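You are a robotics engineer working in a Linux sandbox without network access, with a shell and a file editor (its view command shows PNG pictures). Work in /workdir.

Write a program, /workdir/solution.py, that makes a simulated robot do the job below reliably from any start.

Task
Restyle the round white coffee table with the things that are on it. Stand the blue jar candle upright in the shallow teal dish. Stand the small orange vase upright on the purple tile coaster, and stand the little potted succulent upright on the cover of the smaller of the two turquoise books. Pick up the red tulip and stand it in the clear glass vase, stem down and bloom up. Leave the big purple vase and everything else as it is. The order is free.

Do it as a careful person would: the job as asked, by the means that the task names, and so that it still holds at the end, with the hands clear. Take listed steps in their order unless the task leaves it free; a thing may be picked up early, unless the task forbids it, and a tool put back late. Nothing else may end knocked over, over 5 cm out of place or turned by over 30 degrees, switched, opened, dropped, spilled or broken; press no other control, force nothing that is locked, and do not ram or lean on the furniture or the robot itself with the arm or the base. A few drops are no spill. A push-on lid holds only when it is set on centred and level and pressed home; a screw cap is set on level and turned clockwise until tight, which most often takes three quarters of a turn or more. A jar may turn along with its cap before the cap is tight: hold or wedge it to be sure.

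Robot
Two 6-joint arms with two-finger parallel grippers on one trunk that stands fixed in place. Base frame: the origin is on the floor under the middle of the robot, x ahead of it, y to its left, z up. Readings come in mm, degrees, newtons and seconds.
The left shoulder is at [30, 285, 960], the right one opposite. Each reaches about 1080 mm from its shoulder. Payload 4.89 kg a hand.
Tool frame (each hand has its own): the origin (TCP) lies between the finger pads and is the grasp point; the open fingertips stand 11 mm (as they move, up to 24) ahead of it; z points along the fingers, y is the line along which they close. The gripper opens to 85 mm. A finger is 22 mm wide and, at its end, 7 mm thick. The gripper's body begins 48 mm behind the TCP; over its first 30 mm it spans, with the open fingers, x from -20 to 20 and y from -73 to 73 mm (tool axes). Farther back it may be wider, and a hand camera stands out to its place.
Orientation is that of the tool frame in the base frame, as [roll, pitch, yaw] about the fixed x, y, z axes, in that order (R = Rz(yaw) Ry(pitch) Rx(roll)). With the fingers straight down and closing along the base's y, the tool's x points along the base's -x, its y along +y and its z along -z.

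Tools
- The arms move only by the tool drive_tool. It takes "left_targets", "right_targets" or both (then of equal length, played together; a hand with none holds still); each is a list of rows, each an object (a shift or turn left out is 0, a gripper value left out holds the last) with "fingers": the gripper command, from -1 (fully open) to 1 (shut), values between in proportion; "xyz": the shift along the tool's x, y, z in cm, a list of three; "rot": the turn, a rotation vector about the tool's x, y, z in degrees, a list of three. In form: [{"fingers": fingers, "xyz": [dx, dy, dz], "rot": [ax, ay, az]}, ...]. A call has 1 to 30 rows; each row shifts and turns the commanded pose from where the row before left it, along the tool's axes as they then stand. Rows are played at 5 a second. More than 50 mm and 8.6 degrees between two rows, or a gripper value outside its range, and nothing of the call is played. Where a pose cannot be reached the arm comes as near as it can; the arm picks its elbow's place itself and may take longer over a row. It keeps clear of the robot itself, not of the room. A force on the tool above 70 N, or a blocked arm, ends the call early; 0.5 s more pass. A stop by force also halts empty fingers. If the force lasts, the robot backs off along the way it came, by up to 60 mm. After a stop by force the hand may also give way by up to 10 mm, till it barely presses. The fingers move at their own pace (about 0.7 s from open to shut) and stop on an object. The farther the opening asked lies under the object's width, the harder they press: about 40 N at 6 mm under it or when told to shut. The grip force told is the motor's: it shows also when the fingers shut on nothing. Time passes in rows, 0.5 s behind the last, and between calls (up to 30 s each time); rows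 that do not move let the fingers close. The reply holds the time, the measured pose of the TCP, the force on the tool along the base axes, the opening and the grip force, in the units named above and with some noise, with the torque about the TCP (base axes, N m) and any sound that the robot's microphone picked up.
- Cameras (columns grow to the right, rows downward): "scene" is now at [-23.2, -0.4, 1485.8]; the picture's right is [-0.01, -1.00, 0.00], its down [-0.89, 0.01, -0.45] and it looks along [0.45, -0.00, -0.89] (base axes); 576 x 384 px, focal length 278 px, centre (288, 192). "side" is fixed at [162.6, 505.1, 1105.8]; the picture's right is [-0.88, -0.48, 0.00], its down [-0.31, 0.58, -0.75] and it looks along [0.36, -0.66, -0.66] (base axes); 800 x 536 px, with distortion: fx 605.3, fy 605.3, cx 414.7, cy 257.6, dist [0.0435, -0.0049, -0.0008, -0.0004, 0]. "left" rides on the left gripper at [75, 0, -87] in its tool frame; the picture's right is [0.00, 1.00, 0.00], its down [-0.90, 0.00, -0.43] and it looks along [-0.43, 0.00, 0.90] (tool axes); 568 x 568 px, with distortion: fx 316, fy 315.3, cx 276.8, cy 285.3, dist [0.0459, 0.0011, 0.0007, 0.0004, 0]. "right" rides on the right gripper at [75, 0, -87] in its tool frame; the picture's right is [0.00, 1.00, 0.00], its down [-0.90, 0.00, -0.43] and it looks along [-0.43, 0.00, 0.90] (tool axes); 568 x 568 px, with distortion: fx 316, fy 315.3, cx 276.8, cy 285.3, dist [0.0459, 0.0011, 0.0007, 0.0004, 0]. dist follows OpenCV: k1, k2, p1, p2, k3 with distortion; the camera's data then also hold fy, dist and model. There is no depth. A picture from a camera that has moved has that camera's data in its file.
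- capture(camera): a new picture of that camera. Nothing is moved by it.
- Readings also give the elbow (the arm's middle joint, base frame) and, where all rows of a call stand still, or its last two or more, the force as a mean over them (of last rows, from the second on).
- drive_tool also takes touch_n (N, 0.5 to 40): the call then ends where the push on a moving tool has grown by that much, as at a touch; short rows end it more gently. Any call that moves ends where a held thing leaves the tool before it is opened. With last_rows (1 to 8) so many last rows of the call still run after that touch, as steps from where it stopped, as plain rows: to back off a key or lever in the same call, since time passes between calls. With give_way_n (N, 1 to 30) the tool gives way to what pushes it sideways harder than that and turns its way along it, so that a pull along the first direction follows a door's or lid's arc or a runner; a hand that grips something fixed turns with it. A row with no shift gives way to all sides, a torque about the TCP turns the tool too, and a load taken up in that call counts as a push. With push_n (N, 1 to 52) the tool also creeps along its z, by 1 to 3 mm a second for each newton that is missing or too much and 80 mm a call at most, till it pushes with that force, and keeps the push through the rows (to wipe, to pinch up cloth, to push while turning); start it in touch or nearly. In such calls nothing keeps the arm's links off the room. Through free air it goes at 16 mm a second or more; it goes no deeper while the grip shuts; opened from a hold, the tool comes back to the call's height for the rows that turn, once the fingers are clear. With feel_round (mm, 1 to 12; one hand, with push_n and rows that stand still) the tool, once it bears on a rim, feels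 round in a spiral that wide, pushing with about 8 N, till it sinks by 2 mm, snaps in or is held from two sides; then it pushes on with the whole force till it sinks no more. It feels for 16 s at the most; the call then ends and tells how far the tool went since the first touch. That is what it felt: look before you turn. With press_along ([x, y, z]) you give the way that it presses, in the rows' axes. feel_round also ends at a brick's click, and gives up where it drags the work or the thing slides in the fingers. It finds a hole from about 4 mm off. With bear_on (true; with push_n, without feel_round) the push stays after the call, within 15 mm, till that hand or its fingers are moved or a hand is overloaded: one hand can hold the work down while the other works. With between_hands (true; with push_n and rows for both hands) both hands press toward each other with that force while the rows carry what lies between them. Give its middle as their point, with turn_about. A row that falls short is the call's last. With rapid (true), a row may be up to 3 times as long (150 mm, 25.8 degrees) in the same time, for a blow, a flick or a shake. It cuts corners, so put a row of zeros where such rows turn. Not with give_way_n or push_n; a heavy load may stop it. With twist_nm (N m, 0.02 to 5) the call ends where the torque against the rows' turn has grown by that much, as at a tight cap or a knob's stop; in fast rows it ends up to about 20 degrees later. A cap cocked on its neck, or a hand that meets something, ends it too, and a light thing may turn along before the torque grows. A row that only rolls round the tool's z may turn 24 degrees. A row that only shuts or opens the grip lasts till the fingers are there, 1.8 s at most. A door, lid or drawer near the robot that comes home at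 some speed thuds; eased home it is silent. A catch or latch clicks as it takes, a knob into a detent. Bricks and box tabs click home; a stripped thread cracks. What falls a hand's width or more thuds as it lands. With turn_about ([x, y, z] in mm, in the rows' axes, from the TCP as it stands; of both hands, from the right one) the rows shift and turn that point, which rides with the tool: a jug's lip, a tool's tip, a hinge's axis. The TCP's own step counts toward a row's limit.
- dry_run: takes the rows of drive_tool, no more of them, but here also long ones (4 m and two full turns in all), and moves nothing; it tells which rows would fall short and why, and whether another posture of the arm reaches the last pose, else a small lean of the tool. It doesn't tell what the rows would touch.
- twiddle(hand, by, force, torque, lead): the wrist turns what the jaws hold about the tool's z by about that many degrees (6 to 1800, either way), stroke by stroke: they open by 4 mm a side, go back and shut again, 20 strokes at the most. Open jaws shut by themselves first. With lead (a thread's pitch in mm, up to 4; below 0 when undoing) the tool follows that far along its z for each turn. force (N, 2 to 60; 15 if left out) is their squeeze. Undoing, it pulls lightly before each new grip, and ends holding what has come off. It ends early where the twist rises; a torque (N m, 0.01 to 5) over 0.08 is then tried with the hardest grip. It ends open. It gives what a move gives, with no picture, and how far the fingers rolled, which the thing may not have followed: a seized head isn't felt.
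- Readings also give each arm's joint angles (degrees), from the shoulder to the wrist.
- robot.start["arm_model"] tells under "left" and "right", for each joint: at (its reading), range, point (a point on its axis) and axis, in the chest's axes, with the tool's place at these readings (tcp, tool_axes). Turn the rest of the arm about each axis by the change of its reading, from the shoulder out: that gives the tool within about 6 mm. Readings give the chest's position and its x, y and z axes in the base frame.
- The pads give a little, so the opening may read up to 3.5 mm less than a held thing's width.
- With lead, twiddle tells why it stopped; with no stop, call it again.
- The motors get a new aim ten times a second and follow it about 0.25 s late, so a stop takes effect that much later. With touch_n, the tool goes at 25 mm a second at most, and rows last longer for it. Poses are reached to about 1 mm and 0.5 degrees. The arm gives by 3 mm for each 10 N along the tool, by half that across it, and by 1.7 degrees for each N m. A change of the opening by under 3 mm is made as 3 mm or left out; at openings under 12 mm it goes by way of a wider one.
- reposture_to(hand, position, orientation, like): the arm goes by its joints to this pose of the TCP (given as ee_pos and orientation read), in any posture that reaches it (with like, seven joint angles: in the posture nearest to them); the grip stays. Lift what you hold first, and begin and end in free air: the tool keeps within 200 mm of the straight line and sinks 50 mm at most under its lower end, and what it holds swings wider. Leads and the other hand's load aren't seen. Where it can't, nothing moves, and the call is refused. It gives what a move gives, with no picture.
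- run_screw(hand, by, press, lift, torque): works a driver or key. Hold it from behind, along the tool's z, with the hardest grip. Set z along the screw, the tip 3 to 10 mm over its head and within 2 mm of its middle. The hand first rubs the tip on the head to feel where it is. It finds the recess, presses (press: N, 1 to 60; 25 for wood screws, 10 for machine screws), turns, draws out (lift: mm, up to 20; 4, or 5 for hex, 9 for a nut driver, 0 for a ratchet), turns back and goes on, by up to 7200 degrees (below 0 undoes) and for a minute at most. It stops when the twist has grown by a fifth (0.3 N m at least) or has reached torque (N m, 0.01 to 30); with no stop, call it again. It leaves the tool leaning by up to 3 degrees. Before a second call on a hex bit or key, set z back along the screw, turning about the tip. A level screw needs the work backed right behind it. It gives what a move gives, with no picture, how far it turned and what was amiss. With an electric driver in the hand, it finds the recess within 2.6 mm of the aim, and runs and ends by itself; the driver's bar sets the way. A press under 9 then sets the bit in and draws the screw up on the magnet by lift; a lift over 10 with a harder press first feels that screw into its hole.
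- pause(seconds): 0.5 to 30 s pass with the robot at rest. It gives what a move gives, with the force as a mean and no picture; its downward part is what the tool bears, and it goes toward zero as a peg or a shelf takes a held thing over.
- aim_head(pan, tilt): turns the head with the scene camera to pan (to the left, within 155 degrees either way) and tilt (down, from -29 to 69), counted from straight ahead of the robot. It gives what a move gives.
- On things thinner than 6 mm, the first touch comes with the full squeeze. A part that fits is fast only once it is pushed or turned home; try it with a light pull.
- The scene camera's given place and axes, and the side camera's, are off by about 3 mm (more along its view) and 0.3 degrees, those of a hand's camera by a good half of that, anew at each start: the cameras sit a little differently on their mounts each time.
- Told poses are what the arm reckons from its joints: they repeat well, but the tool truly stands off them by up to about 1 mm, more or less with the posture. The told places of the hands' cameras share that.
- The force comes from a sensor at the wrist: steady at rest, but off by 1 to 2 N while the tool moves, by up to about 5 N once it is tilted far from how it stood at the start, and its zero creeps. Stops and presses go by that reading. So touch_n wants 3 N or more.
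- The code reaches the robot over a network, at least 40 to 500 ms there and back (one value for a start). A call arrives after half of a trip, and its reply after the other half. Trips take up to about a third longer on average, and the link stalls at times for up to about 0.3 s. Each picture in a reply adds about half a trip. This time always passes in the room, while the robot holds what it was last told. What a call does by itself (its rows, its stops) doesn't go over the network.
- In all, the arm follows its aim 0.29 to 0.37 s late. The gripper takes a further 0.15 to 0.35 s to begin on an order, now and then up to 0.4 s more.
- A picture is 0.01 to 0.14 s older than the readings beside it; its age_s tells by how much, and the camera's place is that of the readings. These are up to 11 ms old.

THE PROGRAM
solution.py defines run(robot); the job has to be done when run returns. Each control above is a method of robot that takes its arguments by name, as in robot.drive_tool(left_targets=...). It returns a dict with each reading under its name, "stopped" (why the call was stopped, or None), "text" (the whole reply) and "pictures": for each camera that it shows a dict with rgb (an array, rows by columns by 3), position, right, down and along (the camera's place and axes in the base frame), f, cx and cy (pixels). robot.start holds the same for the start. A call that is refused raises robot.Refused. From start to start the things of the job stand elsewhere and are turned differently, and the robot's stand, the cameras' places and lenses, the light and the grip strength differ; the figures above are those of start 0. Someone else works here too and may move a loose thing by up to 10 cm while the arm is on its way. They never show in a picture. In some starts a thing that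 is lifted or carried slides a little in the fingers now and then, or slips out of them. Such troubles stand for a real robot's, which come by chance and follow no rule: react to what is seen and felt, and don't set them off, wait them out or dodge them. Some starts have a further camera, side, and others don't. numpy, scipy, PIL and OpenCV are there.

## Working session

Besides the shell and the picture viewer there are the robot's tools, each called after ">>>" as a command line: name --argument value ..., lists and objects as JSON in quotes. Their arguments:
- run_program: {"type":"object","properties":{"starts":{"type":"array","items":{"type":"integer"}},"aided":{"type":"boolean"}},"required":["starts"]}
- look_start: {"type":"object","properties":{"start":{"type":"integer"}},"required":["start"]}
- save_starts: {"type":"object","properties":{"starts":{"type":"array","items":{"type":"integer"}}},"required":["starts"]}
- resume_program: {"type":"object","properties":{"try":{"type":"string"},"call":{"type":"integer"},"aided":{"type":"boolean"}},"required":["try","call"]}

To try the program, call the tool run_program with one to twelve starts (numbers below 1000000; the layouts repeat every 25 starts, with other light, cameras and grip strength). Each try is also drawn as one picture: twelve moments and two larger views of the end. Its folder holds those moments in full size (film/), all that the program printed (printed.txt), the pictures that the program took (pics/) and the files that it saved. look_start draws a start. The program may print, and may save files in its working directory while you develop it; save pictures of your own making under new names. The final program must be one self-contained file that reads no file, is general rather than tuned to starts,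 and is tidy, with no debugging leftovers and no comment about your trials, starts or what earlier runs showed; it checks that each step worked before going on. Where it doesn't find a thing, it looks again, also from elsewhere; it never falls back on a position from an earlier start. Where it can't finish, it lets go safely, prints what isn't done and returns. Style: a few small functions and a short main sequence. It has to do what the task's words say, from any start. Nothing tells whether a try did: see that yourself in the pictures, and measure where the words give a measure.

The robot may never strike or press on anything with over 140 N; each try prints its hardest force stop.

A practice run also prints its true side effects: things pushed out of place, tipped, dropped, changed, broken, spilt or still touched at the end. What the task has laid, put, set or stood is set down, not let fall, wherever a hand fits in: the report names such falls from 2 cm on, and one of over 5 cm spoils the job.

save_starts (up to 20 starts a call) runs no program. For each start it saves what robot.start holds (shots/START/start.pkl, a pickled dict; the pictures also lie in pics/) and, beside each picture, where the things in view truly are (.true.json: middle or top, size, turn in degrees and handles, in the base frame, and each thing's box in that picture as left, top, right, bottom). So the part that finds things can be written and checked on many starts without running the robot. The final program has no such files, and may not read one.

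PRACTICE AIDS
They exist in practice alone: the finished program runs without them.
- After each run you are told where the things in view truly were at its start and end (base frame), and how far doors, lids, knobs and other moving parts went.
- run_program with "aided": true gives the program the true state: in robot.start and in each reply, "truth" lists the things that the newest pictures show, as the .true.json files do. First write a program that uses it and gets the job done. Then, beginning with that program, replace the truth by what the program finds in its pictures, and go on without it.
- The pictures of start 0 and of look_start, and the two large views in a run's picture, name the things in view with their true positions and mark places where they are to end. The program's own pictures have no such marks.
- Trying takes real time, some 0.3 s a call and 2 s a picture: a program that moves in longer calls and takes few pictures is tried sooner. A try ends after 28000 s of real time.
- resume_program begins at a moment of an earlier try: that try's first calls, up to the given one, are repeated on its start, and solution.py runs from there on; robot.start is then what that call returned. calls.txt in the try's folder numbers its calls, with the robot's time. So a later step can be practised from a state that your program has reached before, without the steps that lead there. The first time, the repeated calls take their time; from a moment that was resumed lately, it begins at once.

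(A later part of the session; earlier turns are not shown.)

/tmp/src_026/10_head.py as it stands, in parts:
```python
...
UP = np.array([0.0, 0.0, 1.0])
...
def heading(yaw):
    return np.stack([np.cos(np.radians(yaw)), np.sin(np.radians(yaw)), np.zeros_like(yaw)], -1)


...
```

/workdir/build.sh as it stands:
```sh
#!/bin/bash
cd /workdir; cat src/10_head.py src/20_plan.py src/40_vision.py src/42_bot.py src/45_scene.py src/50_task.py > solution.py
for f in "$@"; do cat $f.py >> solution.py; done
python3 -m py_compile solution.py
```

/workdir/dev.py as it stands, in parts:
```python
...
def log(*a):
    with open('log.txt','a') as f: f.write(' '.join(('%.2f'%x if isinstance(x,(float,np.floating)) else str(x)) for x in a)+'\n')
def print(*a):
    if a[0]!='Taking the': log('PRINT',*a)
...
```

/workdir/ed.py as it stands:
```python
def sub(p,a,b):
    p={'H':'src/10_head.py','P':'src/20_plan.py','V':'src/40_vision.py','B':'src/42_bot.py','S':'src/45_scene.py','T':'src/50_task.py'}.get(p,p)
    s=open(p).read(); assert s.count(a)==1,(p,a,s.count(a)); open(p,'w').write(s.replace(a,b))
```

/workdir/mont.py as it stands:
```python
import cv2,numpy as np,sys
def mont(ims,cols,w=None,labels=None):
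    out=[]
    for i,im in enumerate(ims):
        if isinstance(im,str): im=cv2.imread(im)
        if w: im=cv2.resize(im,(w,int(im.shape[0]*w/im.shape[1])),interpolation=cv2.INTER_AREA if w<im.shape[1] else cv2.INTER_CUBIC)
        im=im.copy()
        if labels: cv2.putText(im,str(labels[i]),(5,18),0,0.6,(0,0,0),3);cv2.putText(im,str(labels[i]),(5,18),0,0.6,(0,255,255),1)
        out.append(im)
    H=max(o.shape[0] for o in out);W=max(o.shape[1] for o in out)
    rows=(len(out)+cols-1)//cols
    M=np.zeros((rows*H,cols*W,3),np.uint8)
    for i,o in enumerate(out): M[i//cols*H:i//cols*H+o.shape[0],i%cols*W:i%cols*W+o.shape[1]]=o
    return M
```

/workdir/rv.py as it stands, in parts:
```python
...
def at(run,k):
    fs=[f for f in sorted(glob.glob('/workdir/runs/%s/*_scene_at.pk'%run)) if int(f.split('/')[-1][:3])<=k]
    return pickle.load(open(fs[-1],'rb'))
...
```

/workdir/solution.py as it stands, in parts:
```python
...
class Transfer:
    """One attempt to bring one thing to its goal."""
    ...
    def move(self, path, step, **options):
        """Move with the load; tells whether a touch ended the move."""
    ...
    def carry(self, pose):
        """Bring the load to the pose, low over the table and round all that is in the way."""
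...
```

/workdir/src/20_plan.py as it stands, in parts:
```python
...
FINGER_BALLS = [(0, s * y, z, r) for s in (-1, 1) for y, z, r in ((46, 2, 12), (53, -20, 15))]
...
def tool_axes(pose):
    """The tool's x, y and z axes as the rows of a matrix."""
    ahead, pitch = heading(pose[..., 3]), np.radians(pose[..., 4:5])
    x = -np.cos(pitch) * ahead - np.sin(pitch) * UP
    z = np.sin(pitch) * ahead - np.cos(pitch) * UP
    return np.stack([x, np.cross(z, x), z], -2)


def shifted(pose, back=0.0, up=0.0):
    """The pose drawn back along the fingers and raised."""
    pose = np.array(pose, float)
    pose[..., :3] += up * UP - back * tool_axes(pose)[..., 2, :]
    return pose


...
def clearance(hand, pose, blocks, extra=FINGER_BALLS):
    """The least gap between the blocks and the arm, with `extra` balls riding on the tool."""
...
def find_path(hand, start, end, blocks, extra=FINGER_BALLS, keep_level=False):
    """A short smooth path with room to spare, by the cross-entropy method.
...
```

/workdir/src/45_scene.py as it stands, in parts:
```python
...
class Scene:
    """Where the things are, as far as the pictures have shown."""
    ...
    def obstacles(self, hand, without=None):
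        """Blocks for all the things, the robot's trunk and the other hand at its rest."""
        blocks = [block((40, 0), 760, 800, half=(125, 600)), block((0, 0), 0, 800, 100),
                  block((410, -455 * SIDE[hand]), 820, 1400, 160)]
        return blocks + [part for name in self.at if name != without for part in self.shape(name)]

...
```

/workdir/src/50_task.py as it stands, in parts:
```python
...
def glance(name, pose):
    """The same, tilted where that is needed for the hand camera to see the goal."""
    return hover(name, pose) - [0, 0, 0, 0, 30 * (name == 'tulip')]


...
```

```bash
cd /workdir && cat rv.py; cat dev.py | head -120; cat cc.py
```

```text
exec(''.join(open(f'/workdir/src/{n}.py').read() for n in ('10_head','20_plan','40_vision','42_bot','45_scene','50_task')))
import pickle,glob,time,sys
from mont import mont
np.set_printoptions(suppress=True,precision=1,linewidth=200)
NAMES={'orange vase':'small orange vase','candle':'jar candle','succulent':'succulent','dish':'teal dish','coaster':'tile coaster','glass':'glass vase','purple vase':'purple vase','book':'Sea Glass book','big book':'Coastal Houses book','tulip':'red tulip'}
def lv(run,k):
    f=glob.glob('/workdir/runs/%s/%03d_*.pkl'%(run,k))[0]; d=pickle.load(open(f,'rb'))
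    cam=f.split('_')[-1][:-4]; f0=sorted(glob.glob('/workdir/runs/%s/*_%s.pkl'%(run,cam)))[0]
    v=View(d['pic'],d['eye'],d['axes'],colour_cast(pickle.load(open(f0,'rb'))['pic'])); v.open=d['open'].astype(np.float32)/255; v.truth=d['truth']; v.reply=d['reply']; v.k=k; v.cam=f.split('_')[-1][:-4]
    return v
def at(run,k):
    fs=[f for f in sorted(glob.glob('/workdir/runs/%s/*_scene_at.pk'%run)) if int(f.split('/')[-1][:3])<=k]
    return pickle.load(open(fs[-1],'rb'))
def base(v): return ((np.clip(v.rgb,0,1)*(.5+.5*v.open[...,None]))[...,::-1]*255).astype(np.uint8).copy()
def draw(v,name,pose,im=None,col=(0,255,0)):
    if im is None: im=base(v)
    for kind,c,w,pts in MODELS[name]:
        px=v.project(placed(pts,np.array(pose,float)[None])); px=px[0] if kind=='dots' else outline(px)[0][0]
        for q in px:
            if abs(q).max()<2000: cv2.circle(im,tuple((q*16).astype(int)),20,col,-1,cv2.LINE_AA,4)
    return im
import re
def fitof(run,k):
    for l in open('/workdir/runs/%s/log.txt'%run):
        m=re.match(r'    (?:fit|hold) (.*?) \[([\d, ]+)\].*?\[(.*?)\]',l)
        if m and k in eval('[%s]'%m[2]): yield m[1],np.array(m[3].split(),float)
def crop(v,im,p,mm=230):
    c=v.project(np.array(p[:3],float)); r=int(mm*v.scale(np.array(p[:3],float))); return cv2.getRectSubPix(im,(2*r,2*r),tuple(map(float,c)))
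def draw2(v,name,pose,im,col,z=1):
    for kind,c,w,pts in MODELS[name]:
        px=v.project(placed(pts,np.array(pose,float)[None])); px=px[0] if kind=='dots' else outline(px)[0][0]
        for q in px[::2]:
            if abs(q).max()<2000: cv2.circle(im,tuple((((q+.5)*z-.5)*16).astype(int)),24,col,-1,cv2.LINE_AA,4)
def show(run,k,held,mm=230,fits=None):
    v=lv(run,k); F=fits or list(fitof(run,k)); p=F[0][1]; z=1 if v.cam==held else max(1,round(210/(mm*v.scale(p[:3]))))
    im=cv2.resize(base(v),None,fx=z,fy=z,interpolation=cv2.INTER_CUBIC)
    for (n,q),col in zip(F,[(255,0,255),(255,255,0),(0,255,0)]*9): draw2(v,n,q,im,col,z)
    if v.cam!=held:
        r=int(mm*z*v.scale(p[:3])); im=cv2.getRectSubPix(im,(2*r,2*r),tuple(map(float,np.clip(v.project(p[:3])*z,0,568*z))))
    return im

import pickle as _pk, time as _tm, traceback as _tb
np.set_printoptions(suppress=True,precision=1,linewidth=220)
_print=print
def log(*a):
    with open('log.txt','a') as f: f.write(' '.join(('%.2f'%x if isinstance(x,(float,np.floating)) else str(x)) for x in a)+'\n')
def print(*a):
    if a[0]!='Taking the': log('PRINT',*a)
_N={'orange vase':'small orange vase','candle':'jar candle','succulent':'succulent','dish':'teal dish','coaster':'tile coaster','glass':'glass vase','purple vase':'purple vase','book':'Sea Glass book','big book':'Coastal Houses book','tulip':'red tulip','bloom':'red tulip'}
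_S={'k':0,'truth':{},'calls':0}
class _R:
    def __init__(s,r):
        s.r=r; s.start=r.start; s.Refused=r.Refused
        if 'left' not in r.start.get('pictures',{}) or 'right' not in r.start.get('pictures',{}):
            s.start=dict(r.pause(seconds=.5)); s.start['pictures']={h:r.capture(camera=h)['pictures'][h] for h in SIDE}
    def __getattr__(s,n):
        def f(**k):
            o=getattr(s.r,n)(**k); _S['calls']+=1; _S['last']=o
            for t in o.get('truth',[]):
                if 'centre' in t: _S['truth'][t['name']]=t
            h=[l for l in o['text'].split('\n') if 'heard' in l]
            if h: log('      SOUND',h)
            return o
        return f
def _err(name,pose):
    t=_S['truth'].get(_N.get(name))
    if not t: return ''
    e=(placed(np.array([[11.,0,0]]),pose)[0] if name=='tulip' else pose[:3])-t['centre']; return 'err %s tilt %s%s'%(e,t['tilt'],' BIG' if length(e)>9 and name!='bloom' else '')
_look=Arms.look
def _l(self,*cams):
    out=[]
    for c in cams:
        v=_look(self,c)[0]; _S['k']+=1; v.k=_S['k']; out.append(v)
        _pk.dump(dict(pic=_S['last']['pictures'][c],eye=v.eye,axes=v.axes,open=(v.open*255).astype(np.uint8),truth=dict(_S['truth']),reply={k:x for k,x in self.reply.items() if k not in('pictures','truth')}),open('%03d_%s.pkl'%(v.k,c),'wb'))
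    return out
Arms.look=_l
_fit=Scene.find
def _f(self,name,views,anywhere=False):
    ok=_fit(self,name,views,anywhere)
    if name not in self.at: log('    fit',name,[v.k for v in views],'[0 0 0 0 0 0] 0.00 err [0 0 0] NOTFOUND'); return ok
    p=self.at[name]; s=match([v.behind(self.in_front(name,v)) for v in views],name,p[None],.7)[0]; e=_err(name,p)
    if not ok or not _S.get('survey') or 'BIG' in e or s<THINGS[name][1]+.04 or (name in POTS and not upright(p)): log('    fit',name,[v.k for v in views],p,s,e,'' if ok else 'NOTFOUND','LYING'*(name in POTS and not upright(p)))
    return ok
Scene.find=_f
_sv=survey
def survey(arms,scene):
    _S['survey']=1; t0=_tm.process_time(); _sv(arms,scene); _S['survey']=0
    log('SURVEY t',arms.reply['time'],'pic',_S['k'],'cpu %.0f'%(_tm.process_time()-t0),'missing',scene.missing,'done',[n for n in GOALS if scene.done(n)],scene.at.get('bloom',''))
    _pk.dump(dict(scene.at),open('%03d_scene_at.pk'%_S['k'],'wb'))
_fo=Arms.follow
def _g(self,hand,path,step=40.0,**o):
    s=_fo(self,hand,path,step,**o); r=self.reply
    log('  #%d'%_S['calls'],r['time'],hand[0],self.pose(hand),'F',r[hand+'_wrist_force'],'w',r[hand+'_gripper_width'],('STOP '+s[:75]) if s else ''); return s
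Arms.follow=_g
_sj=Arms.set_jaws
def _j(self,hand,o): _sj(self,hand,o); log('  #%d'%_S['calls'],'jaws',o,'->',self.width(hand),self.reply[hand+'_grasp_force'],self.reply[hand+'_wrist_force'])
Arms.set_jaws=_j
_ch=Transfer.choose
def _c(self): _ch(self); log('CHOOSE',self.name,self.goal,self.hand,self.grip,self.offset,self.pick,self.place)
Transfer.choose=_c
_hold=Transfer.check_hold
def _h(self,views):
    d=_hold(self,views); p=self.scene.at[self.name]
    log('    hold',self.name,[v.k for v in views],'slid',d,p,match(views,self.name,p[None],.7)[0],_err(self.name,p)); return d
Transfer.check_hold=_h
_run=run
def run(robot):
    t0=_tm.time()
    try: _run(_R(robot))
    except Exception: log(_tb.format_exc()); raise
    finally: log('END real %.0f cpu %.0f'%(_tm.time()-t0,_tm.process_time()))
# candle close-ups: variant 0 = blue only, 1 = with label
from rv import *
var=int(sys.argv[1]); name='candle'
if var==0: MODELS[name][0]=('area','blue')+MODELS[name][0][2:]
if var==2: MODELS[name].append(('edge',None,1,MODELS[name][0][3]))
if var==3: MODELS[name][1]=('edge',None,.5,MODELS[name][1][3])
rng=np.random.default_rng(1); R=[[],[],[]]
for d in sorted(glob.glob('runs/015_*')+glob.glob('runs/02[047]_*')):
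    run=d[5:]; i=0
    for l in open(d+'/log.txt'):
        if l.startswith('CHOOSE'): i=0; m=re.search(r'\[.*?\] \[(.*?)\]',l); yaw=float(m[1].split()[3])
        m=re.match(r'    fit candle \[(\d+)\].*tilt 0',l)
        if not m or i>2: continue
        k=int(m[1]); v=lv(run,k); sc=Scene(); sc.at=at(run,k); true=np.array(v.truth['jar candle']['centre'],float)
        sc.at[name]=np.r_[true+np.r_[rng.normal(0,2,2),.5],0,0,0]; ok=sc.find(name,[v]); e=sc.at[name][:3]-true; h=heading(np.array(yaw))
        s=match([v],name,sc.at[name][None],.7)[0]; R[i].append((e@h,np.cross(h,e)[2],s)); i+=1
        if length(e)>5 or not ok: print(run,k,e,'%.2f'%s,ok,end=' | ')
print()
for r in R: r=np.array(r); print(var,len(r),'mean',r.mean(0)[:2],'sd',r.std(0)[:2],'score',(100*np.percentile(r[:,2],[0,10,50])).round())
```

```bash
cd /workdir && python3 sm.py '028_*' | cut -c1-700; grep -n -B6 -A3 "no free way" runs/028_start127/log.txt | cut -c1-200; cat t12.py
```

```text
== runs/028_start104
S3 [oran>coas l45] S19 [cand>dish l30] S35 [succ>tabl r45] !WEDGE 123 10 G151 S45 [succ>book r45] S61 [tuli>glas r55] S77 !All four things stand in their places. END real 573 cpu 85
== runs/028_start123
S3 [oran>coas l45] S19 [cand>dish r30] S35 [succ>tabl r53] !WEDGE 123 5 G151 S45 [succ>book r53] S61 [tuli>glas r55] S77 !All four things stand in their places. END real 556 cpu 87
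== runs/028_start124
S3 [oran>coas l45] #20the held thing left the tool; the commanded p !Trouble: it slipped out of the jaws S13 [oran>coas l45] fit24:coaste,s0.13,e6NOT S29 [cand>dish l30] S45 [succ>tabl r-60] !WEDGE 123 10 G132 S55 [succ>book r45] S71 [tuli>glas r55] S87 !All four things stand in their places. END real 674 cpu 103
== runs/028_start125
S3 [oran>coas l45] [oran>coas l45] S24 [cand>dish l30] hold35:slid0,s0.25,e1 S40 [succ>tabl r-60] !WEDGE 123 15 G153 S50 [succ>book r53] hold58:slid7,s0.49,e7 S66 [tuli>glas r75] fit74:glass,s0.17,e6 hold77:slid0,s0.22,e5 S82 !All four things stand in their places. END real 626 cpu 92
== runs/028_start126
S3 [oran>coas l45] S19 [cand>dish r30] S35 [succ>tabl r45] !WEDGE 123 15 G155 S45 [succ>book r53] hold50:slid39,s0.53,e3 !Trouble: it has slid too far in the jaws S55 [succ>book r53] hold60:slid41,s0.45,e4 !Trouble: it has slid too far in the jaws S65 [tuli>glas r55] S81 [succ>book r53] S97 !All four things stand in their places. END real 822 cpu 114
== runs/028_start127
S3 [oran>coas l45] S19 [cand>dish l30] S35 [succ>tabl r45] !WEDGE 123 5 G142 S45 [succ>book r53] !Trouble: no free way for the right hand S55 [succ>book r53] !Trouble: no free way for the right hand S65 [tuli>glas r55] S81 [succ>book r53] S97 !All four things stand in their places. END real 876 cpu 120
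== runs/028_start132
S3 [oran>coas l45] #20the held thing left the tool; the commanded p !Trouble: it slipped out of the jaws S13 [oran>coas l35] S29 [cand>dish l30] S45 [succ>tabl r-60] !WEDGE 123 15 G138 S55 [succ>book r45] S71 [tuli>glas r55] S87 !All four things stand in their places. END real 703 cpu 100
== runs/028_start134
S3 [oran>coas l45] [oran>coas l45] S24 [cand>dish l30] #63the held thing left the tool; the commanded p !Trouble: it slipped out of the jaws S34 [cand>dish l30] S50 [succ>tabl r53] !WEDGE 123 5 G144 hold55:slid3,s0.42,e7 S60 [succ>tabl r53] S70 [succ>book l35] S86 [tuli>glas r55] S102 !All four things stand in their places. END real 799 cpu 118
83-  #103 218.50 r [ 740.9 -187.8  482.3   85.1   53.2] F [-0.4, 0.8, 1.5] w 85.10 
84-    fit succulent [48] [ 744.4 -150.8  454.5    0.     0.     0. ] 0.57 err [-0.6 -3.8  0.5] tilt 0  
85-  #105 222.60 r [ 744.5 -150.3  454.8   84.8   53.1] F [-0.9, 0.5, 1.5] w 85.10 
86-  #107 jaws 0 -> 82.50 30.00 [-1.1, 0.6, 1.4]
87-  #108 227.40 r [ 744.8 -149.8  493.9   84.8   53.1] F [-1.0, 0.8, -2.2] w 82.50 
88-    hold succulent [50, 51, 52] slid 3.87 [ 745.1 -146.4  494.4    0.     0.     0. ] 0.45 err [ 0.1 -0.4  0.4] tilt 0
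89:PRINT Trouble: no free way for the right hand
90-  #112 238.90 r [ 744.8 -150.1  454.9   84.8   53.1] F [-0.4, 0.8, -1.9] w 82.50 STOP stopped in row 29 (right hand): the force on the tool changed by as much as
91-  #114 jaws 85 -> 85.10 0.10 [-0.8, 1.0, 0.9]
92-  #115 245.20 r [ 741.5 -186.2  481.8   84.7   53.1] F [-1.1, 1.0, 0.4] w 85.10 
--
103-  #127 276.60 r [ 741.9 -180.3  481.8   85.3   53.3] F [-0.6, 1.2, 1.4] w 85.10 
104-    fit succulent [58] [ 745.5 -149.1  454.5    0.     0.     0. ] 0.59 err [ 0.5 -2.1  0.5] tilt 0  
105-  #129 280.80 r [ 745.4 -149.8  455.3   84.8   52.8] F [-1.1, 1.1, 0.9] w 85.10 
106-  #131 jaws 0 -> 82.50 29.30 [-0.3, -0.3, 1.5]
107-  #132 285.60 r [ 745.7 -149.3  494.9   84.8   52.8] F [-1.2, 0.5, -2.1] w 82.50 
108-    hold succulent [60, 61, 62] slid 3.08 [ 746.  -146.5  495.     0.     0.1   -0. ] 0.44 err [-0.  -0.5  1. ] tilt 0
109:PRINT Trouble: no free way for the right hand
110-  #136 297.70 r [ 746.2 -149.5  455.2   84.8   52.8] F [-1.0, 1.0, -1.6] w 82.50 STOP stopped in row 29 (right hand): the force on the tool changed by as much as
111-  #138 jaws 85 -> 85.10 0.10 [-0.7, 1.0, 1.7]
112-  #139 303.90 r [ 742.1 -185.   482.1   84.7   52.9] F [-0.5, 0.8, 0.8] w 85.10 
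# tight cases: best clearance under variants
from t10 import *
import t3
name=sys.argv[1]; C=[]
rng=np.random.default_rng(0)
for s,sc,d in cases(name,k=40):
    P,G=[length(sc.at[name][:2]-sc.at[o][:2]) for o in ('purple vase','glass')]
    if (P<140 and G<170) or P<128 or G<112:
        c=copy.deepcopy(sc)
        for o in ('purple vase','glass',name): c.at[o][:2]+=rng.normal(0,2.5,2)
        C.append(c)
C=C[::max(1,len(C)//110)]
G0=t3.GRIPS[name][:]; S0=t3.STACKS['purple vase']
for label,step,steep,fine in (('now',10,0,0),('5deg',5,0,0),('steep',10,1,0),('fine',10,0,1),('5+steep',5,1,0),('all',5,1,1)):
    t3.COMPASS=np.arange(-180.,180,step)
    t3.GRIPS[name]=G0+[(0,w*p,0,h) for p,h in zip((60,75),STEEP[name]) for w in (-1,1)]*steep
    t3.STACKS['purple vase']=[(0,70,56),(70,105,66),(105,135,76),(135,225,85),(225,240,60),(240,300,30)] if fine else S0
    R=np.array([best(c,name)[0] for c in C]); print(name,label,len(R),[(t,int((R<t).sum())) for t in (-7.5,-3,0,3,6,10)],flush=True)
```

```bash
cd /workdir && grep -n -E "CHOOSE succ" runs/028_start127/log.txt | cut -c1-200; cat > t13.py <<'EOF'
from rv import *
sc=Scene(); sc.at=at('028_start127',45)
for k,v in sc.at.items(): print(k,v)
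l=[l for l in open('runs/028_start127/log.txt') if l.startswith('CHOOSE succulent book')][0]
pl=np.array(re.findall(r'\[(.*?)\]',l)[-1].split(),float)
start=np.array([744.8,-149.8,493.9,84.8,53.1]); end=glance('succulent',pl)
T=tool_axes(start); middle=T@(np.array([745.1,-146.4,494.4])-start[:3]); turn=T
spots=np.outer([30-52.5,10],UP); balls=FINGER_BALLS+[(*(middle+turn@s),42) for s in spots]
blocks=sc.obstacles('right','succulent')
print(start,end,clearance('right',np.array([start,end]),blocks,balls))
for up in range(0,400,20): print(up,clearance('right',shifted(start,up=up)[None],blocks,balls),end=' ')
t=time.time()
try: p=find_path('right',start,end,blocks,balls,True); print(p[::4]); print(clearance('right',p,blocks,balls))
except Trouble as e: print(e)
print(time.time()-t)
EOF
python3 t13.py
```

```text
56:CHOOSE succulent table right (8, 45, 0, 55) [   5.2 -205.3    0. ] [ 733.3 -231.6  457.   110.    45. ] [ 744.4 -150.5  457.    85.    45. ]
77:CHOOSE succulent book right (5, 53, 0, 53) [-25. -20.   0.] [ 747.5 -142.9  455.    85.    53. ] [832.3 135.4 507.   10.   53. ]
97:CHOOSE succulent book right (5, 53, 0, 53) [-30.   0.   0.] [ 747. -145.  455.   85.   53.] [827.  155.1 507.   20.   53. ]
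144:CHOOSE succulent book right (5, 53, 0, 53) [-30.   0.   0.] [ 747.  -145.1  455.    85.    53. ] [827.  154.7 507.   10.   53. ]
table [738.3  54.6 402.    0.    0.    0. ]
purple vase [851.2 -87.1 540.    0.    0.    0. ]
big book [817.4 171.7 419.    0.    0.   91.6]
book [857.3 155.4 445.    0.    0.   86.4]
dish [565.5 143.  417.5   0.    0.    0. ]
coaster [620.6 314.6 408.    0.    0.    0. ]
glass [ 612.  -202.2  512.     0.     0.     0. ]
orange vase [620.3 319.4 462.    0.    0.    0. ]
candle [566.6 145.4 450.5   0.    0.    0. ]
succulent [ 747.5 -142.9  454.5    0.     0.     0. ]
tulip [469.2  30.4 421.  -87.    0.  172.7]
[ 744.8 -149.8  493.9   84.8   53.1] [832.3 135.4 567.   10.   53. ] [ 3.7 31.9]
0 [3.7] 20 [-3.3] 40 [-6.1] 60 [-8.] 80 [-8.] 100 [-8.] 120 [-8.] 140 [-12.9] 160 [-27.4] 180 [-29.1] 200 [-44.6] 220 [-44.6] 240 [-44.6] 260 [-44.6] 280 [-44.6] 300 [-44.6] 320 [-44.6] 340 [-44.6] 360 [-44.6] 380 [-44.6] no free way for the right hand
4.3681933879852295
```

```bash
cd /workdir && cat >> t13.py <<'EOF'
for back in (40,60,90,120):
    out=start-back*np.r_[heading(start[3]),0,0]
    t=time.time(); print('back',back,clearance('right',out[None],blocks,balls),end=' ')
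    try:
        p=np.vstack([find_path('right',start,out,blocks,balls,True),find_path('right',out,end,blocks,balls,True)]); print('ok',clearance('right',p,blocks,balls).min(),p[:,2].max(),time.time()-t)
    except Trouble as e: print(e,time.time()-t)
EOF
python3 t13.py | tail -5; cat t10.py t11.py
```

```text
4.194286108016968
back 40 [4.5] ok 3.6774063110351562 717.2452362578135 2.1405577659606934
back 60 [11.4] ok 3.6774063110351562 717.7495998585533 2.112583637237549
back 90 [23.4] ok 3.6774063110351562 720.7008170544731 2.119178056716919
back 120 [24.1] ok 3.6774063110351562 723.05619593265 1.925713062286377
# best pick clearance after someone has moved the target by 50..100 mm (tight gaps allowed)
from t3 import *
RAD={'purple vase':60,'glass':45,'dish':72,'coaster':54,'succulent':42,'candle':38,'orange vase':42}
def ok(sc,n):
    p=sc.at[n]
    if length(p[:2]-sc.at['table'][:2])>TABLE_RADIUS-45: return False
    for o,r in RAD.items():
        if o!=n and length(p[:2]-sc.at[o][:2])<r+RAD[n]+17: return False
    B=[q[:6]+[0,1e4] for o in ('big book',) for q in sc.shape(o)]
    if distance(p[None,:3],B)[0]<RAD[n]+15: return False
    return length(placed(strand(STEM,20),sc.at['tulip'])[:,:2]-p[:2]).min()>RAD[n]+20
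def cases(name,step=25,k=6,layouts=range(25)):
    rng=np.random.default_rng(5)
    for s in layouts:
        sc=mkscene(s)
        for n in GOALS:
            if n==name: break
            sc.at[n]=np.r_[sc.seat(GOALS[n])+THINGS[n][0]*UP,0,0,0]
        p0=sc.at[name].copy(); c=0
        for _ in range(300):
            sc.at[name]=p0+np.r_[heading(np.array(rng.uniform(0,360)))*rng.uniform(50,100),0,0,0]
            if ok(sc,name):
                yield s,sc,sc.at[name][:2]-p0[:2]; c+=1
                if c==k: break
def best(sc,name):
    t=Transfer(None,sc,name,0); st=sc.at[name]; out=[]
    for hand in SIDE:
        for g in grips(name,st):
            y,l=stance(st,g); P=unwound(hand,grip_poses(name,st[:3],g,y,l)); b=t.gap(hand,[shifted(P,*a) for a in APPROACH+[(0,40)]])
            out.append((b.max(),hand[0],g[1],P[b.argmax(),3]))
    return max(out)
if __name__=='__main__':
    name=sys.argv[1]; R=[]
    for s,sc,d in cases(name,k=12):
        b=best(sc,name); R.append(b[0])
        if b[0]<-4: print(s,d,'P%.0f G%.0f'%(length(sc.at[name][:2]-sc.at['purple vase'][:2]),length(sc.at[name][:2]-sc.at['glass'][:2])),'%.0f'%b[0],*b[1:],end=' | ')
    R=np.array(R); print('\n',name,len(R),[(t,int((R<t).sum())) for t in (-7.5,-4,0,3,6,10)])
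from t10 import *
rng=np.random.default_rng(int(sys.argv[1]))
for k in range(8):
    sc=mkscene(4)
    for n in ('orange vase','candle'): sc.at[n]=np.r_[sc.seat(GOALS[n])+THINGS[n][0]*UP,0,0,0]
    name='succulent'; sc.at[name][:2]=764,-178
    for o in ('purple vase','glass',name): sc.at[o][:2]+=rng.normal(0,3,2)*(k>0)
    for tr in range(6):
        t=Transfer(None,sc,name,tr); t0=time.time()
        try: t.choose()
        except Trouble as e: continue
        print(k,tr,t.goal,t.hand,t.grip,t.pick,t.place,'%.0f %.0f'%(t.gap(t.hand,[shifted(t.pick,*a) for a in APPROACH]),t.gap(t.hand,[shifted(t.place,*a) for a in APPROACH])),'%.0fs'%(time.time()-t0)); break
    else: print(k,'FAIL')
```

```bash
cd /workdir && cp -r src /tmp/src_028 && python3 - <<'EOF'
from ed import sub
sub('T','''        blocks = self.scene.obstacles(self.hand, self.name)
        self.move(find_path(self.hand, self.arms.pose(self.hand), pose, blocks, balls, True), 25)
''','''        blocks, here = self.scene.obstacles(self.hand, self.name), self.arms.pose(self.hand)
        try:
            path = find_path(self.hand, here, pose, blocks, balls, True)
        except Trouble:
            # From a tight spot a way may only open after backing out of it.
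            out = here - 80 * np.r_[heading(here[3]), 0, 0]
            if clearance(self.hand, out, blocks, balls) < 10:
                raise
            path = np.vstack([find_path(self.hand, *ends, blocks, balls, True)
                              for ends in ((here, out), (out, pose))])
        self.move(path, 25)
''')
EOF
cat > t14.py <<'EOF'
from rv import *
sc=Scene(); sc.at=at('028_start127',45)
class A:
    def pose(s,h): return start
start=np.array([744.8,-149.8,493.9,84.8,53.1]); end=np.array([832.3,135.4,567,10,53])
T=tool_axes(start); t=Transfer(A(),sc,'succulent',0); t.hand='right'; t.hold=(T@(np.array([745.1,-146.4,494.4])-start[:3]),T)
t.move=lambda p,s: print(p[::8])
t.carry(end)
EOF
python3 t14.py; ./build.sh; awk 'length>100' solution.py | wc -l; wc -l solution.py; grep -n -i -E "truth|debug|pickle|open\(|start ?[0-9]" solution.py
```

```text
[[ 744.8 -149.8  493.9   84.8   53.1]
 [ 759.7 -236.3  526.9  101.3   53.1]
 [ 756.1 -231.4  540.3   98.7   53.1]
 [ 750.1 -236.   535.7  100.7   53.1]
 [ 748.7 -241.1  532.5  101.3   53.1]
 [ 737.5 -229.5  493.9   84.8   53.1]
 [ 721.2 -283.   669.6   72.6   53.1]
 [ 679.1 -122.7  703.3   23.6   53.1]
 [ 692.7   -6.6  633.3    4.3   53. ]
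 [ 733.4   59.   606.    -9.6   53. ]
 [ 822.3  128.6  569.4    6.5   53. ]]
0
1102 solution.py
```

>>> run_program --starts '[140,141,142,143,144,145,146,147,148,149,150,151]'

```text
start 140: the program ran to its end; ended at 256 s after 138 calls; force stops 0; side effects: none; picture: runs/029_start140/film.png
truly, at the start (base frame, mm): jar candle middle [560.0, -39.0, 444.0], turned 124.0 degrees; teal dish middle [515.0, 119.0, 418.0], turned -90.0 degrees; small orange vase middle [800.0, 109.0, 502.0], turned -90.0 degrees; tile coaster middle [546.0, 284.0, 408.0], turned 72.0 degrees; succulent middle [680.0, -256.0, 454.0], turned -90.0 degrees; Sea Glass book middle [805.0, 129.0, 445.0], turned -94.0 degrees; red tulip middle [406.0, 4.0, 421.0], turned -90.0 degrees; glass vase top [560.0, -216.0, 414.0], turned 94.0 degrees; glass vase middle [560.0, -216.0, 512.0], turned 94.0 degrees; flowering branch middle [803.0, -90.0, 676.0], turned -90.0 degrees; purple vase middle [800.0, -112.0, 540.0], turned -90.0 degrees; Coastal Houses book middle [770.0, 149.0, 419.0], turned -88.0 degrees
truly, at the end (base frame, mm): jar candle middle [515.0, 121.0, 450.0], turned 125.0 degrees; teal dish middle [515.0, 119.0, 418.0], turned -90.0 degrees; small orange vase middle [546.0, 285.0, 462.0], turned -58.0 degrees; tile coaster middle [546.0, 284.0, 408.0], turned 72.0 degrees; succulent middle [791.0, 132.0, 506.0], turned 151.0 degrees; Sea Glass book middle [805.0, 129.0, 445.0], turned -94.0 degrees; red tulip middle [573.0, -219.0, 593.0], turned -44.0 degrees
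Taking the orange vase
Taking the candle
Taking the succulent
Taking the tulip
All four things stand in their places.

start 141: the program ran to its end; ended at 458 s after 220 calls; force stops 0; side effects: none; picture: runs/029_start141/film.png
truly, at the start (base frame, mm): jar candle middle [742.0, -98.0, 444.0], turned 123.0 degrees; teal dish middle [647.0, 105.0, 418.0], turned -90.0 degrees; small orange vase middle [932.0, 95.0, 502.0], turned -90.0 degrees; tile coaster middle [682.0, 250.0, 408.0], turned -90.0 degrees; succulent middle [812.0, -270.0, 454.0], turned -90.0 degrees; Sea Glass book middle [937.0, 115.0, 445.0], turned -94.0 degrees; red tulip middle [538.0, -10.0, 421.0], turned -90.0 degrees; glass vase middle [682.0, -230.0, 512.0], turned -90.0 degrees; flowering branch middle [935.0, -104.0, 676.0], turned -90.0 degrees; Coastal Houses book middle [902.0, 135.0, 419.0], turned -88.0 degrees
truly, at the end (base frame, mm): jar candle middle [646.0, 105.0, 450.0], turned 124.0 degrees; teal dish middle [647.0, 105.0, 418.0], turned -90.0 degrees; small orange vase middle [684.0, 248.0, 462.0], turned -93.0 degrees; tile coaster middle [682.0, 250.0, 408.0], turned -90.0 degrees; succulent middle [938.0, 114.0, 506.0], turned 106.0 degrees; Sea Glass book middle [937.0, 115.0, 445.0], turned -94.0 degrees; red tulip middle [688.0, -236.0, 589.0], turned -30.0 degrees
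Taking the orange vase
Trouble: stopped in row 5 (left hand): the held thing left the tool; the commanded pose is now the measured one
Taking the orange vase
Taking the candle
Taking the succulent
Taking the succulent
Trouble: it slipped out of the jaws
Taking the succulent
Taking the tulip
All four things stand in their places.

start 142: the program ran to its end; ended at 317 s after 147 calls; force stops 0; side effects: none; picture: runs/029_start142/film.png
truly, at the start (base frame, mm): jar candle middle [608.0, -177.0, 444.0], turned 175.0 degrees; teal dish middle [565.0, 27.0, 418.0], turned -90.0 degrees; small orange vase middle [850.0, 17.0, 502.0], turned -90.0 degrees; tile coaster middle [615.0, 199.0, 408.0], turned -52.0 degrees; succulent middle [730.0, -348.0, 454.0], turned -90.0 degrees; Sea Glass book middle [855.0, 37.0, 445.0], turned -94.0 degrees; red tulip middle [456.0, -88.0, 421.0], turned -90.0 degrees; glass vase middle [600.0, -308.0, 512.0], turned -90.0 degrees; flowering branch middle [853.0, -182.0, 676.0], turned -90.0 degrees; purple vase middle [850.0, -204.0, 540.0], turned -90.0 degrees; Coastal Houses book middle [820.0, 57.0, 419.0], turned -88.0 degrees
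truly, at the end (base frame, mm): jar candle middle [566.0, 28.0, 450.0], turned 160.0 degrees; teal dish middle [565.0, 27.0, 418.0], turned -90.0 degrees; small orange vase middle [617.0, 197.0, 462.0], turned -91.0 degrees; tile coaster middle [615.0, 199.0, 408.0], turned -52.0 degrees; succulent middle [857.0, 39.0, 506.0], turned 170.0 degrees; Sea Glass book middle [855.0, 37.0, 445.0], turned -94.0 degrees; red tulip middle [603.0, -327.0, 587.0], turned -61.0 degrees
Taking the orange vase
Taking the candle
Taking the succulent
Taking the tulip
All four things stand in their places.

start 143: the program ran to its end; ended at 256 s after 139 calls; force stops 0; side effects: none; picture: runs/029_start143/film.png
truly, at the start (base frame, mm): jar candle middle [581.0, -34.0, 444.0], turned -128.0 degrees; teal dish middle [565.0, 105.0, 418.0], turned -90.0 degrees; small orange vase middle [850.0, 95.0, 502.0], turned -90.0 degrees; tile coaster middle [578.0, 255.0, 408.0], turned 4.0 degrees; succulent middle [730.0, -270.0, 454.0], turned -90.0 degrees; Sea Glass book middle [855.0, 115.0, 445.0], turned -94.0 degrees; red tulip middle [456.0, -10.0, 421.0], turned -90.0 degrees; glass vase middle [594.0, -221.0, 512.0], turned -61.0 degrees; flowering branch middle [853.0, -104.0, 676.0], turned -90.0 degrees; purple vase middle [850.0, -126.0, 540.0], turned -90.0 degrees; Coastal Houses book middle [820.0, 135.0, 419.0], turned -88.0 degrees
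truly, at the end (base frame, mm): jar candle middle [566.0, 106.0, 450.0], turned -128.0 degrees; teal dish middle [565.0, 105.0, 418.0], turned -90.0 degrees; small orange vase middle [578.0, 252.0, 462.0], turned -125.0 degrees; tile coaster middle [578.0, 255.0, 408.0], turned 4.0 degrees; succulent middle [826.0, 116.0, 506.0], turned -168.0 degrees; Sea Glass book middle [855.0, 115.0, 445.0], turned -94.0 degrees; red tulip middle [602.0, -222.0, 589.0], turned -22.0 degrees
Taking the orange vase
Taking the candle
Taking the succulent
Taking the tulip
All four things stand in their places.

start 144: the program ran to its end; ended at 283 s after 138 calls; force stops 0; side effects: none; picture: runs/029_start144/film.png
truly, at the start (base frame, mm): jar candle middle [652.0, -108.0, 444.0], turned 14.0 degrees; teal dish middle [515.0, 105.0, 418.0], turned -90.0 degrees; small orange vase middle [800.0, 95.0, 502.0], turned -90.0 degrees; tile coaster middle [545.0, 258.0, 408.0], turned -160.0 degrees; succulent middle [680.0, -270.0, 454.0], turned -90.0 degrees; Sea Glass book middle [805.0, 115.0, 445.0], turned -94.0 degrees; red tulip middle [406.0, -10.0, 421.0], turned -90.0 degrees; glass vase middle [550.0, -230.0, 512.0], turned -90.0 degrees; Coastal Houses book middle [770.0, 135.0, 419.0], turned -88.0 degrees; flowering branch middle [803.0, -104.0, 676.0], turned -90.0 degrees; purple vase middle [800.0, -126.0, 540.0], turned -90.0 degrees
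truly, at the end (base frame, mm): jar candle middle [515.0, 106.0, 450.0], turned 14.0 degrees; teal dish middle [515.0, 105.0, 418.0], turned -90.0 degrees; small orange vase middle [543.0, 259.0, 462.0], turned -120.0 degrees; tile coaster middle [545.0, 258.0, 408.0], turned -160.0 degrees; succulent middle [791.0, 114.0, 506.0], turned 175.0 degrees; Sea Glass book middle [805.0, 115.0, 445.0], turned -94.0 degrees; red tulip middle [557.0, -247.0, 587.0], turned -48.0 degrees
Taking the orange vase
Taking the candle
Taking the succulent
Taking the tulip
All four things stand in their places.

start 145: the program ran to its end; ended at 257 s after 138 calls; force stops 0; side effects: none; picture: runs/029_start145/film.png
truly, at the start (base frame, mm): jar candle middle [594.0, -187.0, 444.0], turned -70.0 degrees; teal dish middle [565.0, -22.0, 418.0], turned -90.0 degrees; small orange vase middle [850.0, -32.0, 502.0], turned -90.0 degrees; tile coaster middle [609.0, 152.0, 408.0], turned 98.0 degrees; succulent middle [730.0, -397.0, 454.0], turned -90.0 degrees; Sea Glass book middle [855.0, -12.0, 445.0], turned -94.0 degrees; red tulip middle [456.0, -137.0, 421.0], turned -90.0 degrees; glass vase middle [594.0, -329.0, 512.0], turned -74.0 degrees; flowering branch middle [853.0, -231.0, 676.0], turned -90.0 degrees; purple vase middle [850.0, -253.0, 540.0], turned -90.0 degrees; Coastal Houses book middle [820.0, 8.0, 419.0], turned -88.0 degrees
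truly, at the end (base frame, mm): jar candle middle [564.0, -21.0, 450.0], turned -70.0 degrees; teal dish middle [565.0, -22.0, 418.0], turned -90.0 degrees; small orange vase middle [611.0, 152.0, 462.0], turned -69.0 degrees; tile coaster middle [609.0, 152.0, 408.0], turned 98.0 degrees; succulent middle [859.0, -15.0, 506.0], turned -170.0 degrees; Sea Glass book middle [855.0, -12.0, 445.0], turned -94.0 degrees; red tulip middle [605.0, -344.0, 587.0], turned -39.0 degrees; glass vase middle [594.0, -329.0, 512.0], turned -74.0 degrees
Taking the orange vase
Taking the candle
Taking the succulent
Taking the tulip
All four things stand in their places.

start 146: the program ran to its end; ended at 313 s after 150 calls; force stops 0; side effects: none; picture: runs/029_start146/film.png
truly, at the start (base frame, mm): jar candle middle [572.0, -49.0, 444.0], turned -22.0 degrees; teal dish middle [565.0, 108.0, 418.0], turned -90.0 degrees; small orange vase middle [850.0, 98.0, 502.0], turned -90.0 degrees; tile coaster middle [590.0, 287.0, 408.0], turned -98.0 degrees; succulent middle [730.0, -267.0, 454.0], turned -90.0 degrees; Sea Glass book middle [855.0, 118.0, 445.0], turned -94.0 degrees; red tulip middle [456.0, -7.0, 421.0], turned -90.0 degrees; glass vase middle [600.0, -227.0, 512.0], turned -90.0 degrees; purple vase middle [850.0, -123.0, 540.0], turned -90.0 degrees; flowering branch middle [853.0, -101.0, 676.0], turned -90.0 degrees; Coastal Houses book middle [820.0, 138.0, 419.0], turned -88.0 degrees
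truly, at the end (base frame, mm): jar candle middle [567.0, 108.0, 450.0], turned -22.0 degrees; teal dish middle [565.0, 108.0, 418.0], turned -90.0 degrees; small orange vase middle [589.0, 289.0, 462.0], turned -55.0 degrees; tile coaster middle [590.0, 287.0, 408.0], turned -98.0 degrees; succulent middle [829.0, 117.0, 506.0], turned -170.0 degrees; Sea Glass book middle [855.0, 118.0, 445.0], turned -94.0 degrees; red tulip middle [603.0, -246.0, 587.0], turned -64.0 degrees
Taking the orange vase
Taking the candle
Taking the succulent
Taking the tulip
All four things stand in their places.

start 147: the program ran to its end; ended at 254 s after 138 calls; force stops 0; side effects: none; picture: runs/029_start147/film.png
truly, at the start (base frame, mm): jar candle middle [558.0, -184.0, 444.0], turned 6.0 degrees; teal dish middle [565.0, 16.0, 418.0], turned -90.0 degrees; small orange vase middle [850.0, 6.0, 502.0], turned -90.0 degrees; tile coaster middle [631.0, 160.0, 408.0], turned 94.0 degrees; succulent middle [701.0, -174.0, 454.0], turned -175.0 degrees; Sea Glass book middle [855.0, 26.0, 445.0], turned -94.0 degrees; red tulip middle [456.0, -99.0, 421.0], turned -90.0 degrees; glass vase middle [600.0, -305.0, 512.0], turned 101.0 degrees; Coastal Houses book middle [820.0, 46.0, 419.0], turned -88.0 degrees; flowering branch middle [853.0, -193.0, 676.0], turned -90.0 degrees; purple vase middle [850.0, -215.0, 540.0], turned -90.0 degrees
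truly, at the end (base frame, mm): jar candle middle [564.0, 17.0, 450.0], turned 6.0 degrees; teal dish middle [565.0, 16.0, 418.0], turned -90.0 degrees; small orange vase middle [635.0, 159.0, 462.0], turned -84.0 degrees; tile coaster middle [631.0, 160.0, 408.0], turned 94.0 degrees; succulent middle [855.0, 29.0, 506.0], turned -175.0 degrees; Sea Glass book middle [855.0, 26.0, 445.0], turned -94.0 degrees; red tulip middle [608.0, -306.0, 589.0], turned -30.0 degrees
Taking the orange vase
Taking the candle
Taking the succulent
Taking the tulip
All four things stand in their places.

start 148: the program ran to its end; ended at 318 s after 139 calls; force stops 0; side effects: none; picture: runs/029_start148/film.png
truly, at the start (base frame, mm): jar candle middle [545.0, -162.0, 444.0], turned 95.0 degrees; teal dish middle [565.0, 42.0, 418.0], turned -90.0 degrees; small orange vase middle [850.0, 32.0, 502.0], turned -90.0 degrees; tile coaster middle [585.0, 206.0, 408.0], turned -152.0 degrees; succulent middle [730.0, -333.0, 454.0], turned -90.0 degrees; Sea Glass book middle [855.0, 52.0, 445.0], turned -94.0 degrees; red tulip middle [456.0, -73.0, 421.0], turned -90.0 degrees; glass vase top [600.0, -293.0, 414.0], turned -90.0 degrees; glass vase middle [600.0, -293.0, 512.0], turned -90.0 degrees; flowering branch middle [853.0, -167.0, 676.0], turned -90.0 degrees; Coastal Houses book middle [820.0, 72.0, 419.0], turned -88.0 degrees; purple vase middle [850.0, -189.0, 540.0], turned -90.0 degrees
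truly, at the end (base frame, mm): jar candle middle [563.0, 44.0, 450.0], turned 96.0 degrees; teal dish middle [565.0, 42.0, 418.0], turned -90.0 degrees; small orange vase middle [587.0, 207.0, 462.0], turned -59.0 degrees; tile coaster middle [585.0, 206.0, 408.0], turned -152.0 degrees; succulent middle [843.0, 53.0, 506.0], turned 175.0 degrees; Sea Glass book middle [855.0, 52.0, 445.0], turned -94.0 degrees; red tulip middle [602.0, -313.0, 587.0], turned -56.0 degrees
Taking the orange vase
Taking the candle
Taking the succulent
Taking the tulip
All four things stand in their places.

start 149: the program ran to its end; ended at 299 s after 147 calls; force stops 0; side effects: none; picture: runs/029_start149/film.png
truly, at the start (base frame, mm): jar candle middle [551.0, -1.0, 444.0], turned -7.0 degrees; teal dish middle [565.0, 136.0, 418.0], turned -90.0 degrees; small orange vase middle [850.0, 126.0, 502.0], turned -90.0 degrees; tile coaster middle [591.0, 313.0, 408.0], turned -81.0 degrees; succulent middle [730.0, -239.0, 454.0], turned -90.0 degrees; Sea Glass book middle [855.0, 146.0, 445.0], turned -94.0 degrees; red tulip middle [456.0, 21.0, 421.0], turned -90.0 degrees; glass vase top [606.0, -153.0, 414.0], turned 178.0 degrees; glass vase middle [606.0, -153.0, 512.0], turned 178.0 degrees; flowering branch middle [853.0, -73.0, 676.0], turned -90.0 degrees; purple vase middle [850.0, -95.0, 540.0], turned -90.0 degrees; Coastal Houses book middle [820.0, 166.0, 419.0], turned -88.0 degrees
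truly, at the end (base frame, mm): jar candle middle [567.0, 138.0, 450.0], turned -7.0 degrees; teal dish middle [565.0, 136.0, 418.0], turned -90.0 degrees; small orange vase middle [590.0, 312.0, 462.0], turned -131.0 degrees; tile coaster middle [591.0, 313.0, 408.0], turned -81.0 degrees; succulent middle [823.0, 146.0, 506.0], turned -150.0 degrees; Sea Glass book middle [855.0, 146.0, 445.0], turned -94.0 degrees; red tulip middle [611.0, -171.0, 587.0], turned -57.0 degrees
Taking the orange vase
Taking the candle
Taking the succulent
Taking the tulip
All four things stand in their places.

start 150: the program ran to its end; ended at 355 s after 143 calls; force stops 0; side effects: none; picture: runs/029_start150/film.png
truly, at the start (base frame, mm): jar candle middle [582.0, -183.0, 444.0], turned 110.0 degrees; teal dish middle [465.0, 16.0, 418.0], turned -90.0 degrees; small orange vase middle [750.0, 6.0, 502.0], turned -90.0 degrees; tile coaster middle [500.0, 161.0, 408.0], turned -90.0 degrees; succulent middle [630.0, -359.0, 454.0], turned -90.0 degrees; Sea Glass book middle [755.0, 26.0, 445.0], turned -94.0 degrees; red tulip middle [356.0, -99.0, 421.0], turned -90.0 degrees; glass vase top [500.0, -319.0, 414.0], turned -90.0 degrees; Coastal Houses book middle [720.0, 46.0, 419.0], turned -88.0 degrees; glass vase middle [500.0, -319.0, 512.0], turned -90.0 degrees; flowering branch middle [753.0, -193.0, 676.0], turned -90.0 degrees; purple vase middle [750.0, -215.0, 540.0], turned -90.0 degrees
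truly, at the end (base frame, mm): jar candle middle [464.0, 18.0, 450.0], turned 104.0 degrees; teal dish middle [465.0, 16.0, 418.0], turned -90.0 degrees; small orange vase middle [501.0, 159.0, 462.0], turned -118.0 degrees; tile coaster middle [500.0, 161.0, 408.0], turned -90.0 degrees; succulent middle [708.0, -328.0, 454.0], turned -89.0 degrees; Sea Glass book middle [755.0, 26.0, 445.0], turned -94.0 degrees; red tulip middle [512.0, -334.0, 587.0], turned -27.0 degrees; flowering branch middle [753.0, -193.0, 676.0], turned -90.0 degrees; glass vase middle [500.0, -319.0, 512.0], turned -90.0 degrees
Taking the orange vase
Taking the candle
Taking the succulent
Trouble: there is no room to take it or to set it down
Taking the succulent
Trouble: there is no room to take it or to set it down
Taking the succulent
Trouble: there is no room to take it or to set it down
Taking the tulip
Taking the succulent
Trouble: there is no room to take it or to set it down
Taking the succulent
Trouble: there is no room to take it or to set it down
Taking the succulent
Trouble: there is no room to take it or to set it down
Not done: succulent

start 151: the program ran to its end; ended at 281 s after 138 calls; force stops 0; side effects: none; picture: runs/029_start151/film.png
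truly, at the start (base frame, mm): jar candle middle [672.0, -104.0, 444.0], turned -51.0 degrees; teal dish middle [627.0, 55.0, 418.0], turned -90.0 degrees; small orange vase middle [912.0, 45.0, 502.0], turned -90.0 degrees; tile coaster middle [662.0, 200.0, 408.0], turned -90.0 degrees; succulent middle [792.0, -320.0, 454.0], turned -90.0 degrees; Sea Glass book middle [917.0, 65.0, 445.0], turned -94.0 degrees; red tulip middle [518.0, -60.0, 421.0], turned -90.0 degrees; glass vase top [662.0, -280.0, 414.0], turned -90.0 degrees; glass vase middle [662.0, -280.0, 512.0], turned -90.0 degrees; flowering branch middle [915.0, -154.0, 676.0], turned -90.0 degrees; purple vase middle [912.0, -176.0, 540.0], turned -90.0 degrees; Coastal Houses book middle [882.0, 85.0, 419.0], turned -88.0 degrees
truly, at the end (base frame, mm): jar candle middle [625.0, 57.0, 450.0], turned -51.0 degrees; teal dish middle [627.0, 55.0, 418.0], turned -90.0 degrees; small orange vase middle [664.0, 197.0, 462.0], turned -121.0 degrees; tile coaster middle [662.0, 200.0, 408.0], turned -90.0 degrees; succulent middle [887.0, 68.0, 506.0], turned -165.0 degrees; Sea Glass book middle [917.0, 65.0, 445.0], turned -94.0 degrees; red tulip middle [671.0, -276.0, 590.0], turned -34.0 degrees
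Taking the orange vase
Taking the candle
Taking the succulent
Taking the tulip
All four things stand in their places.
```

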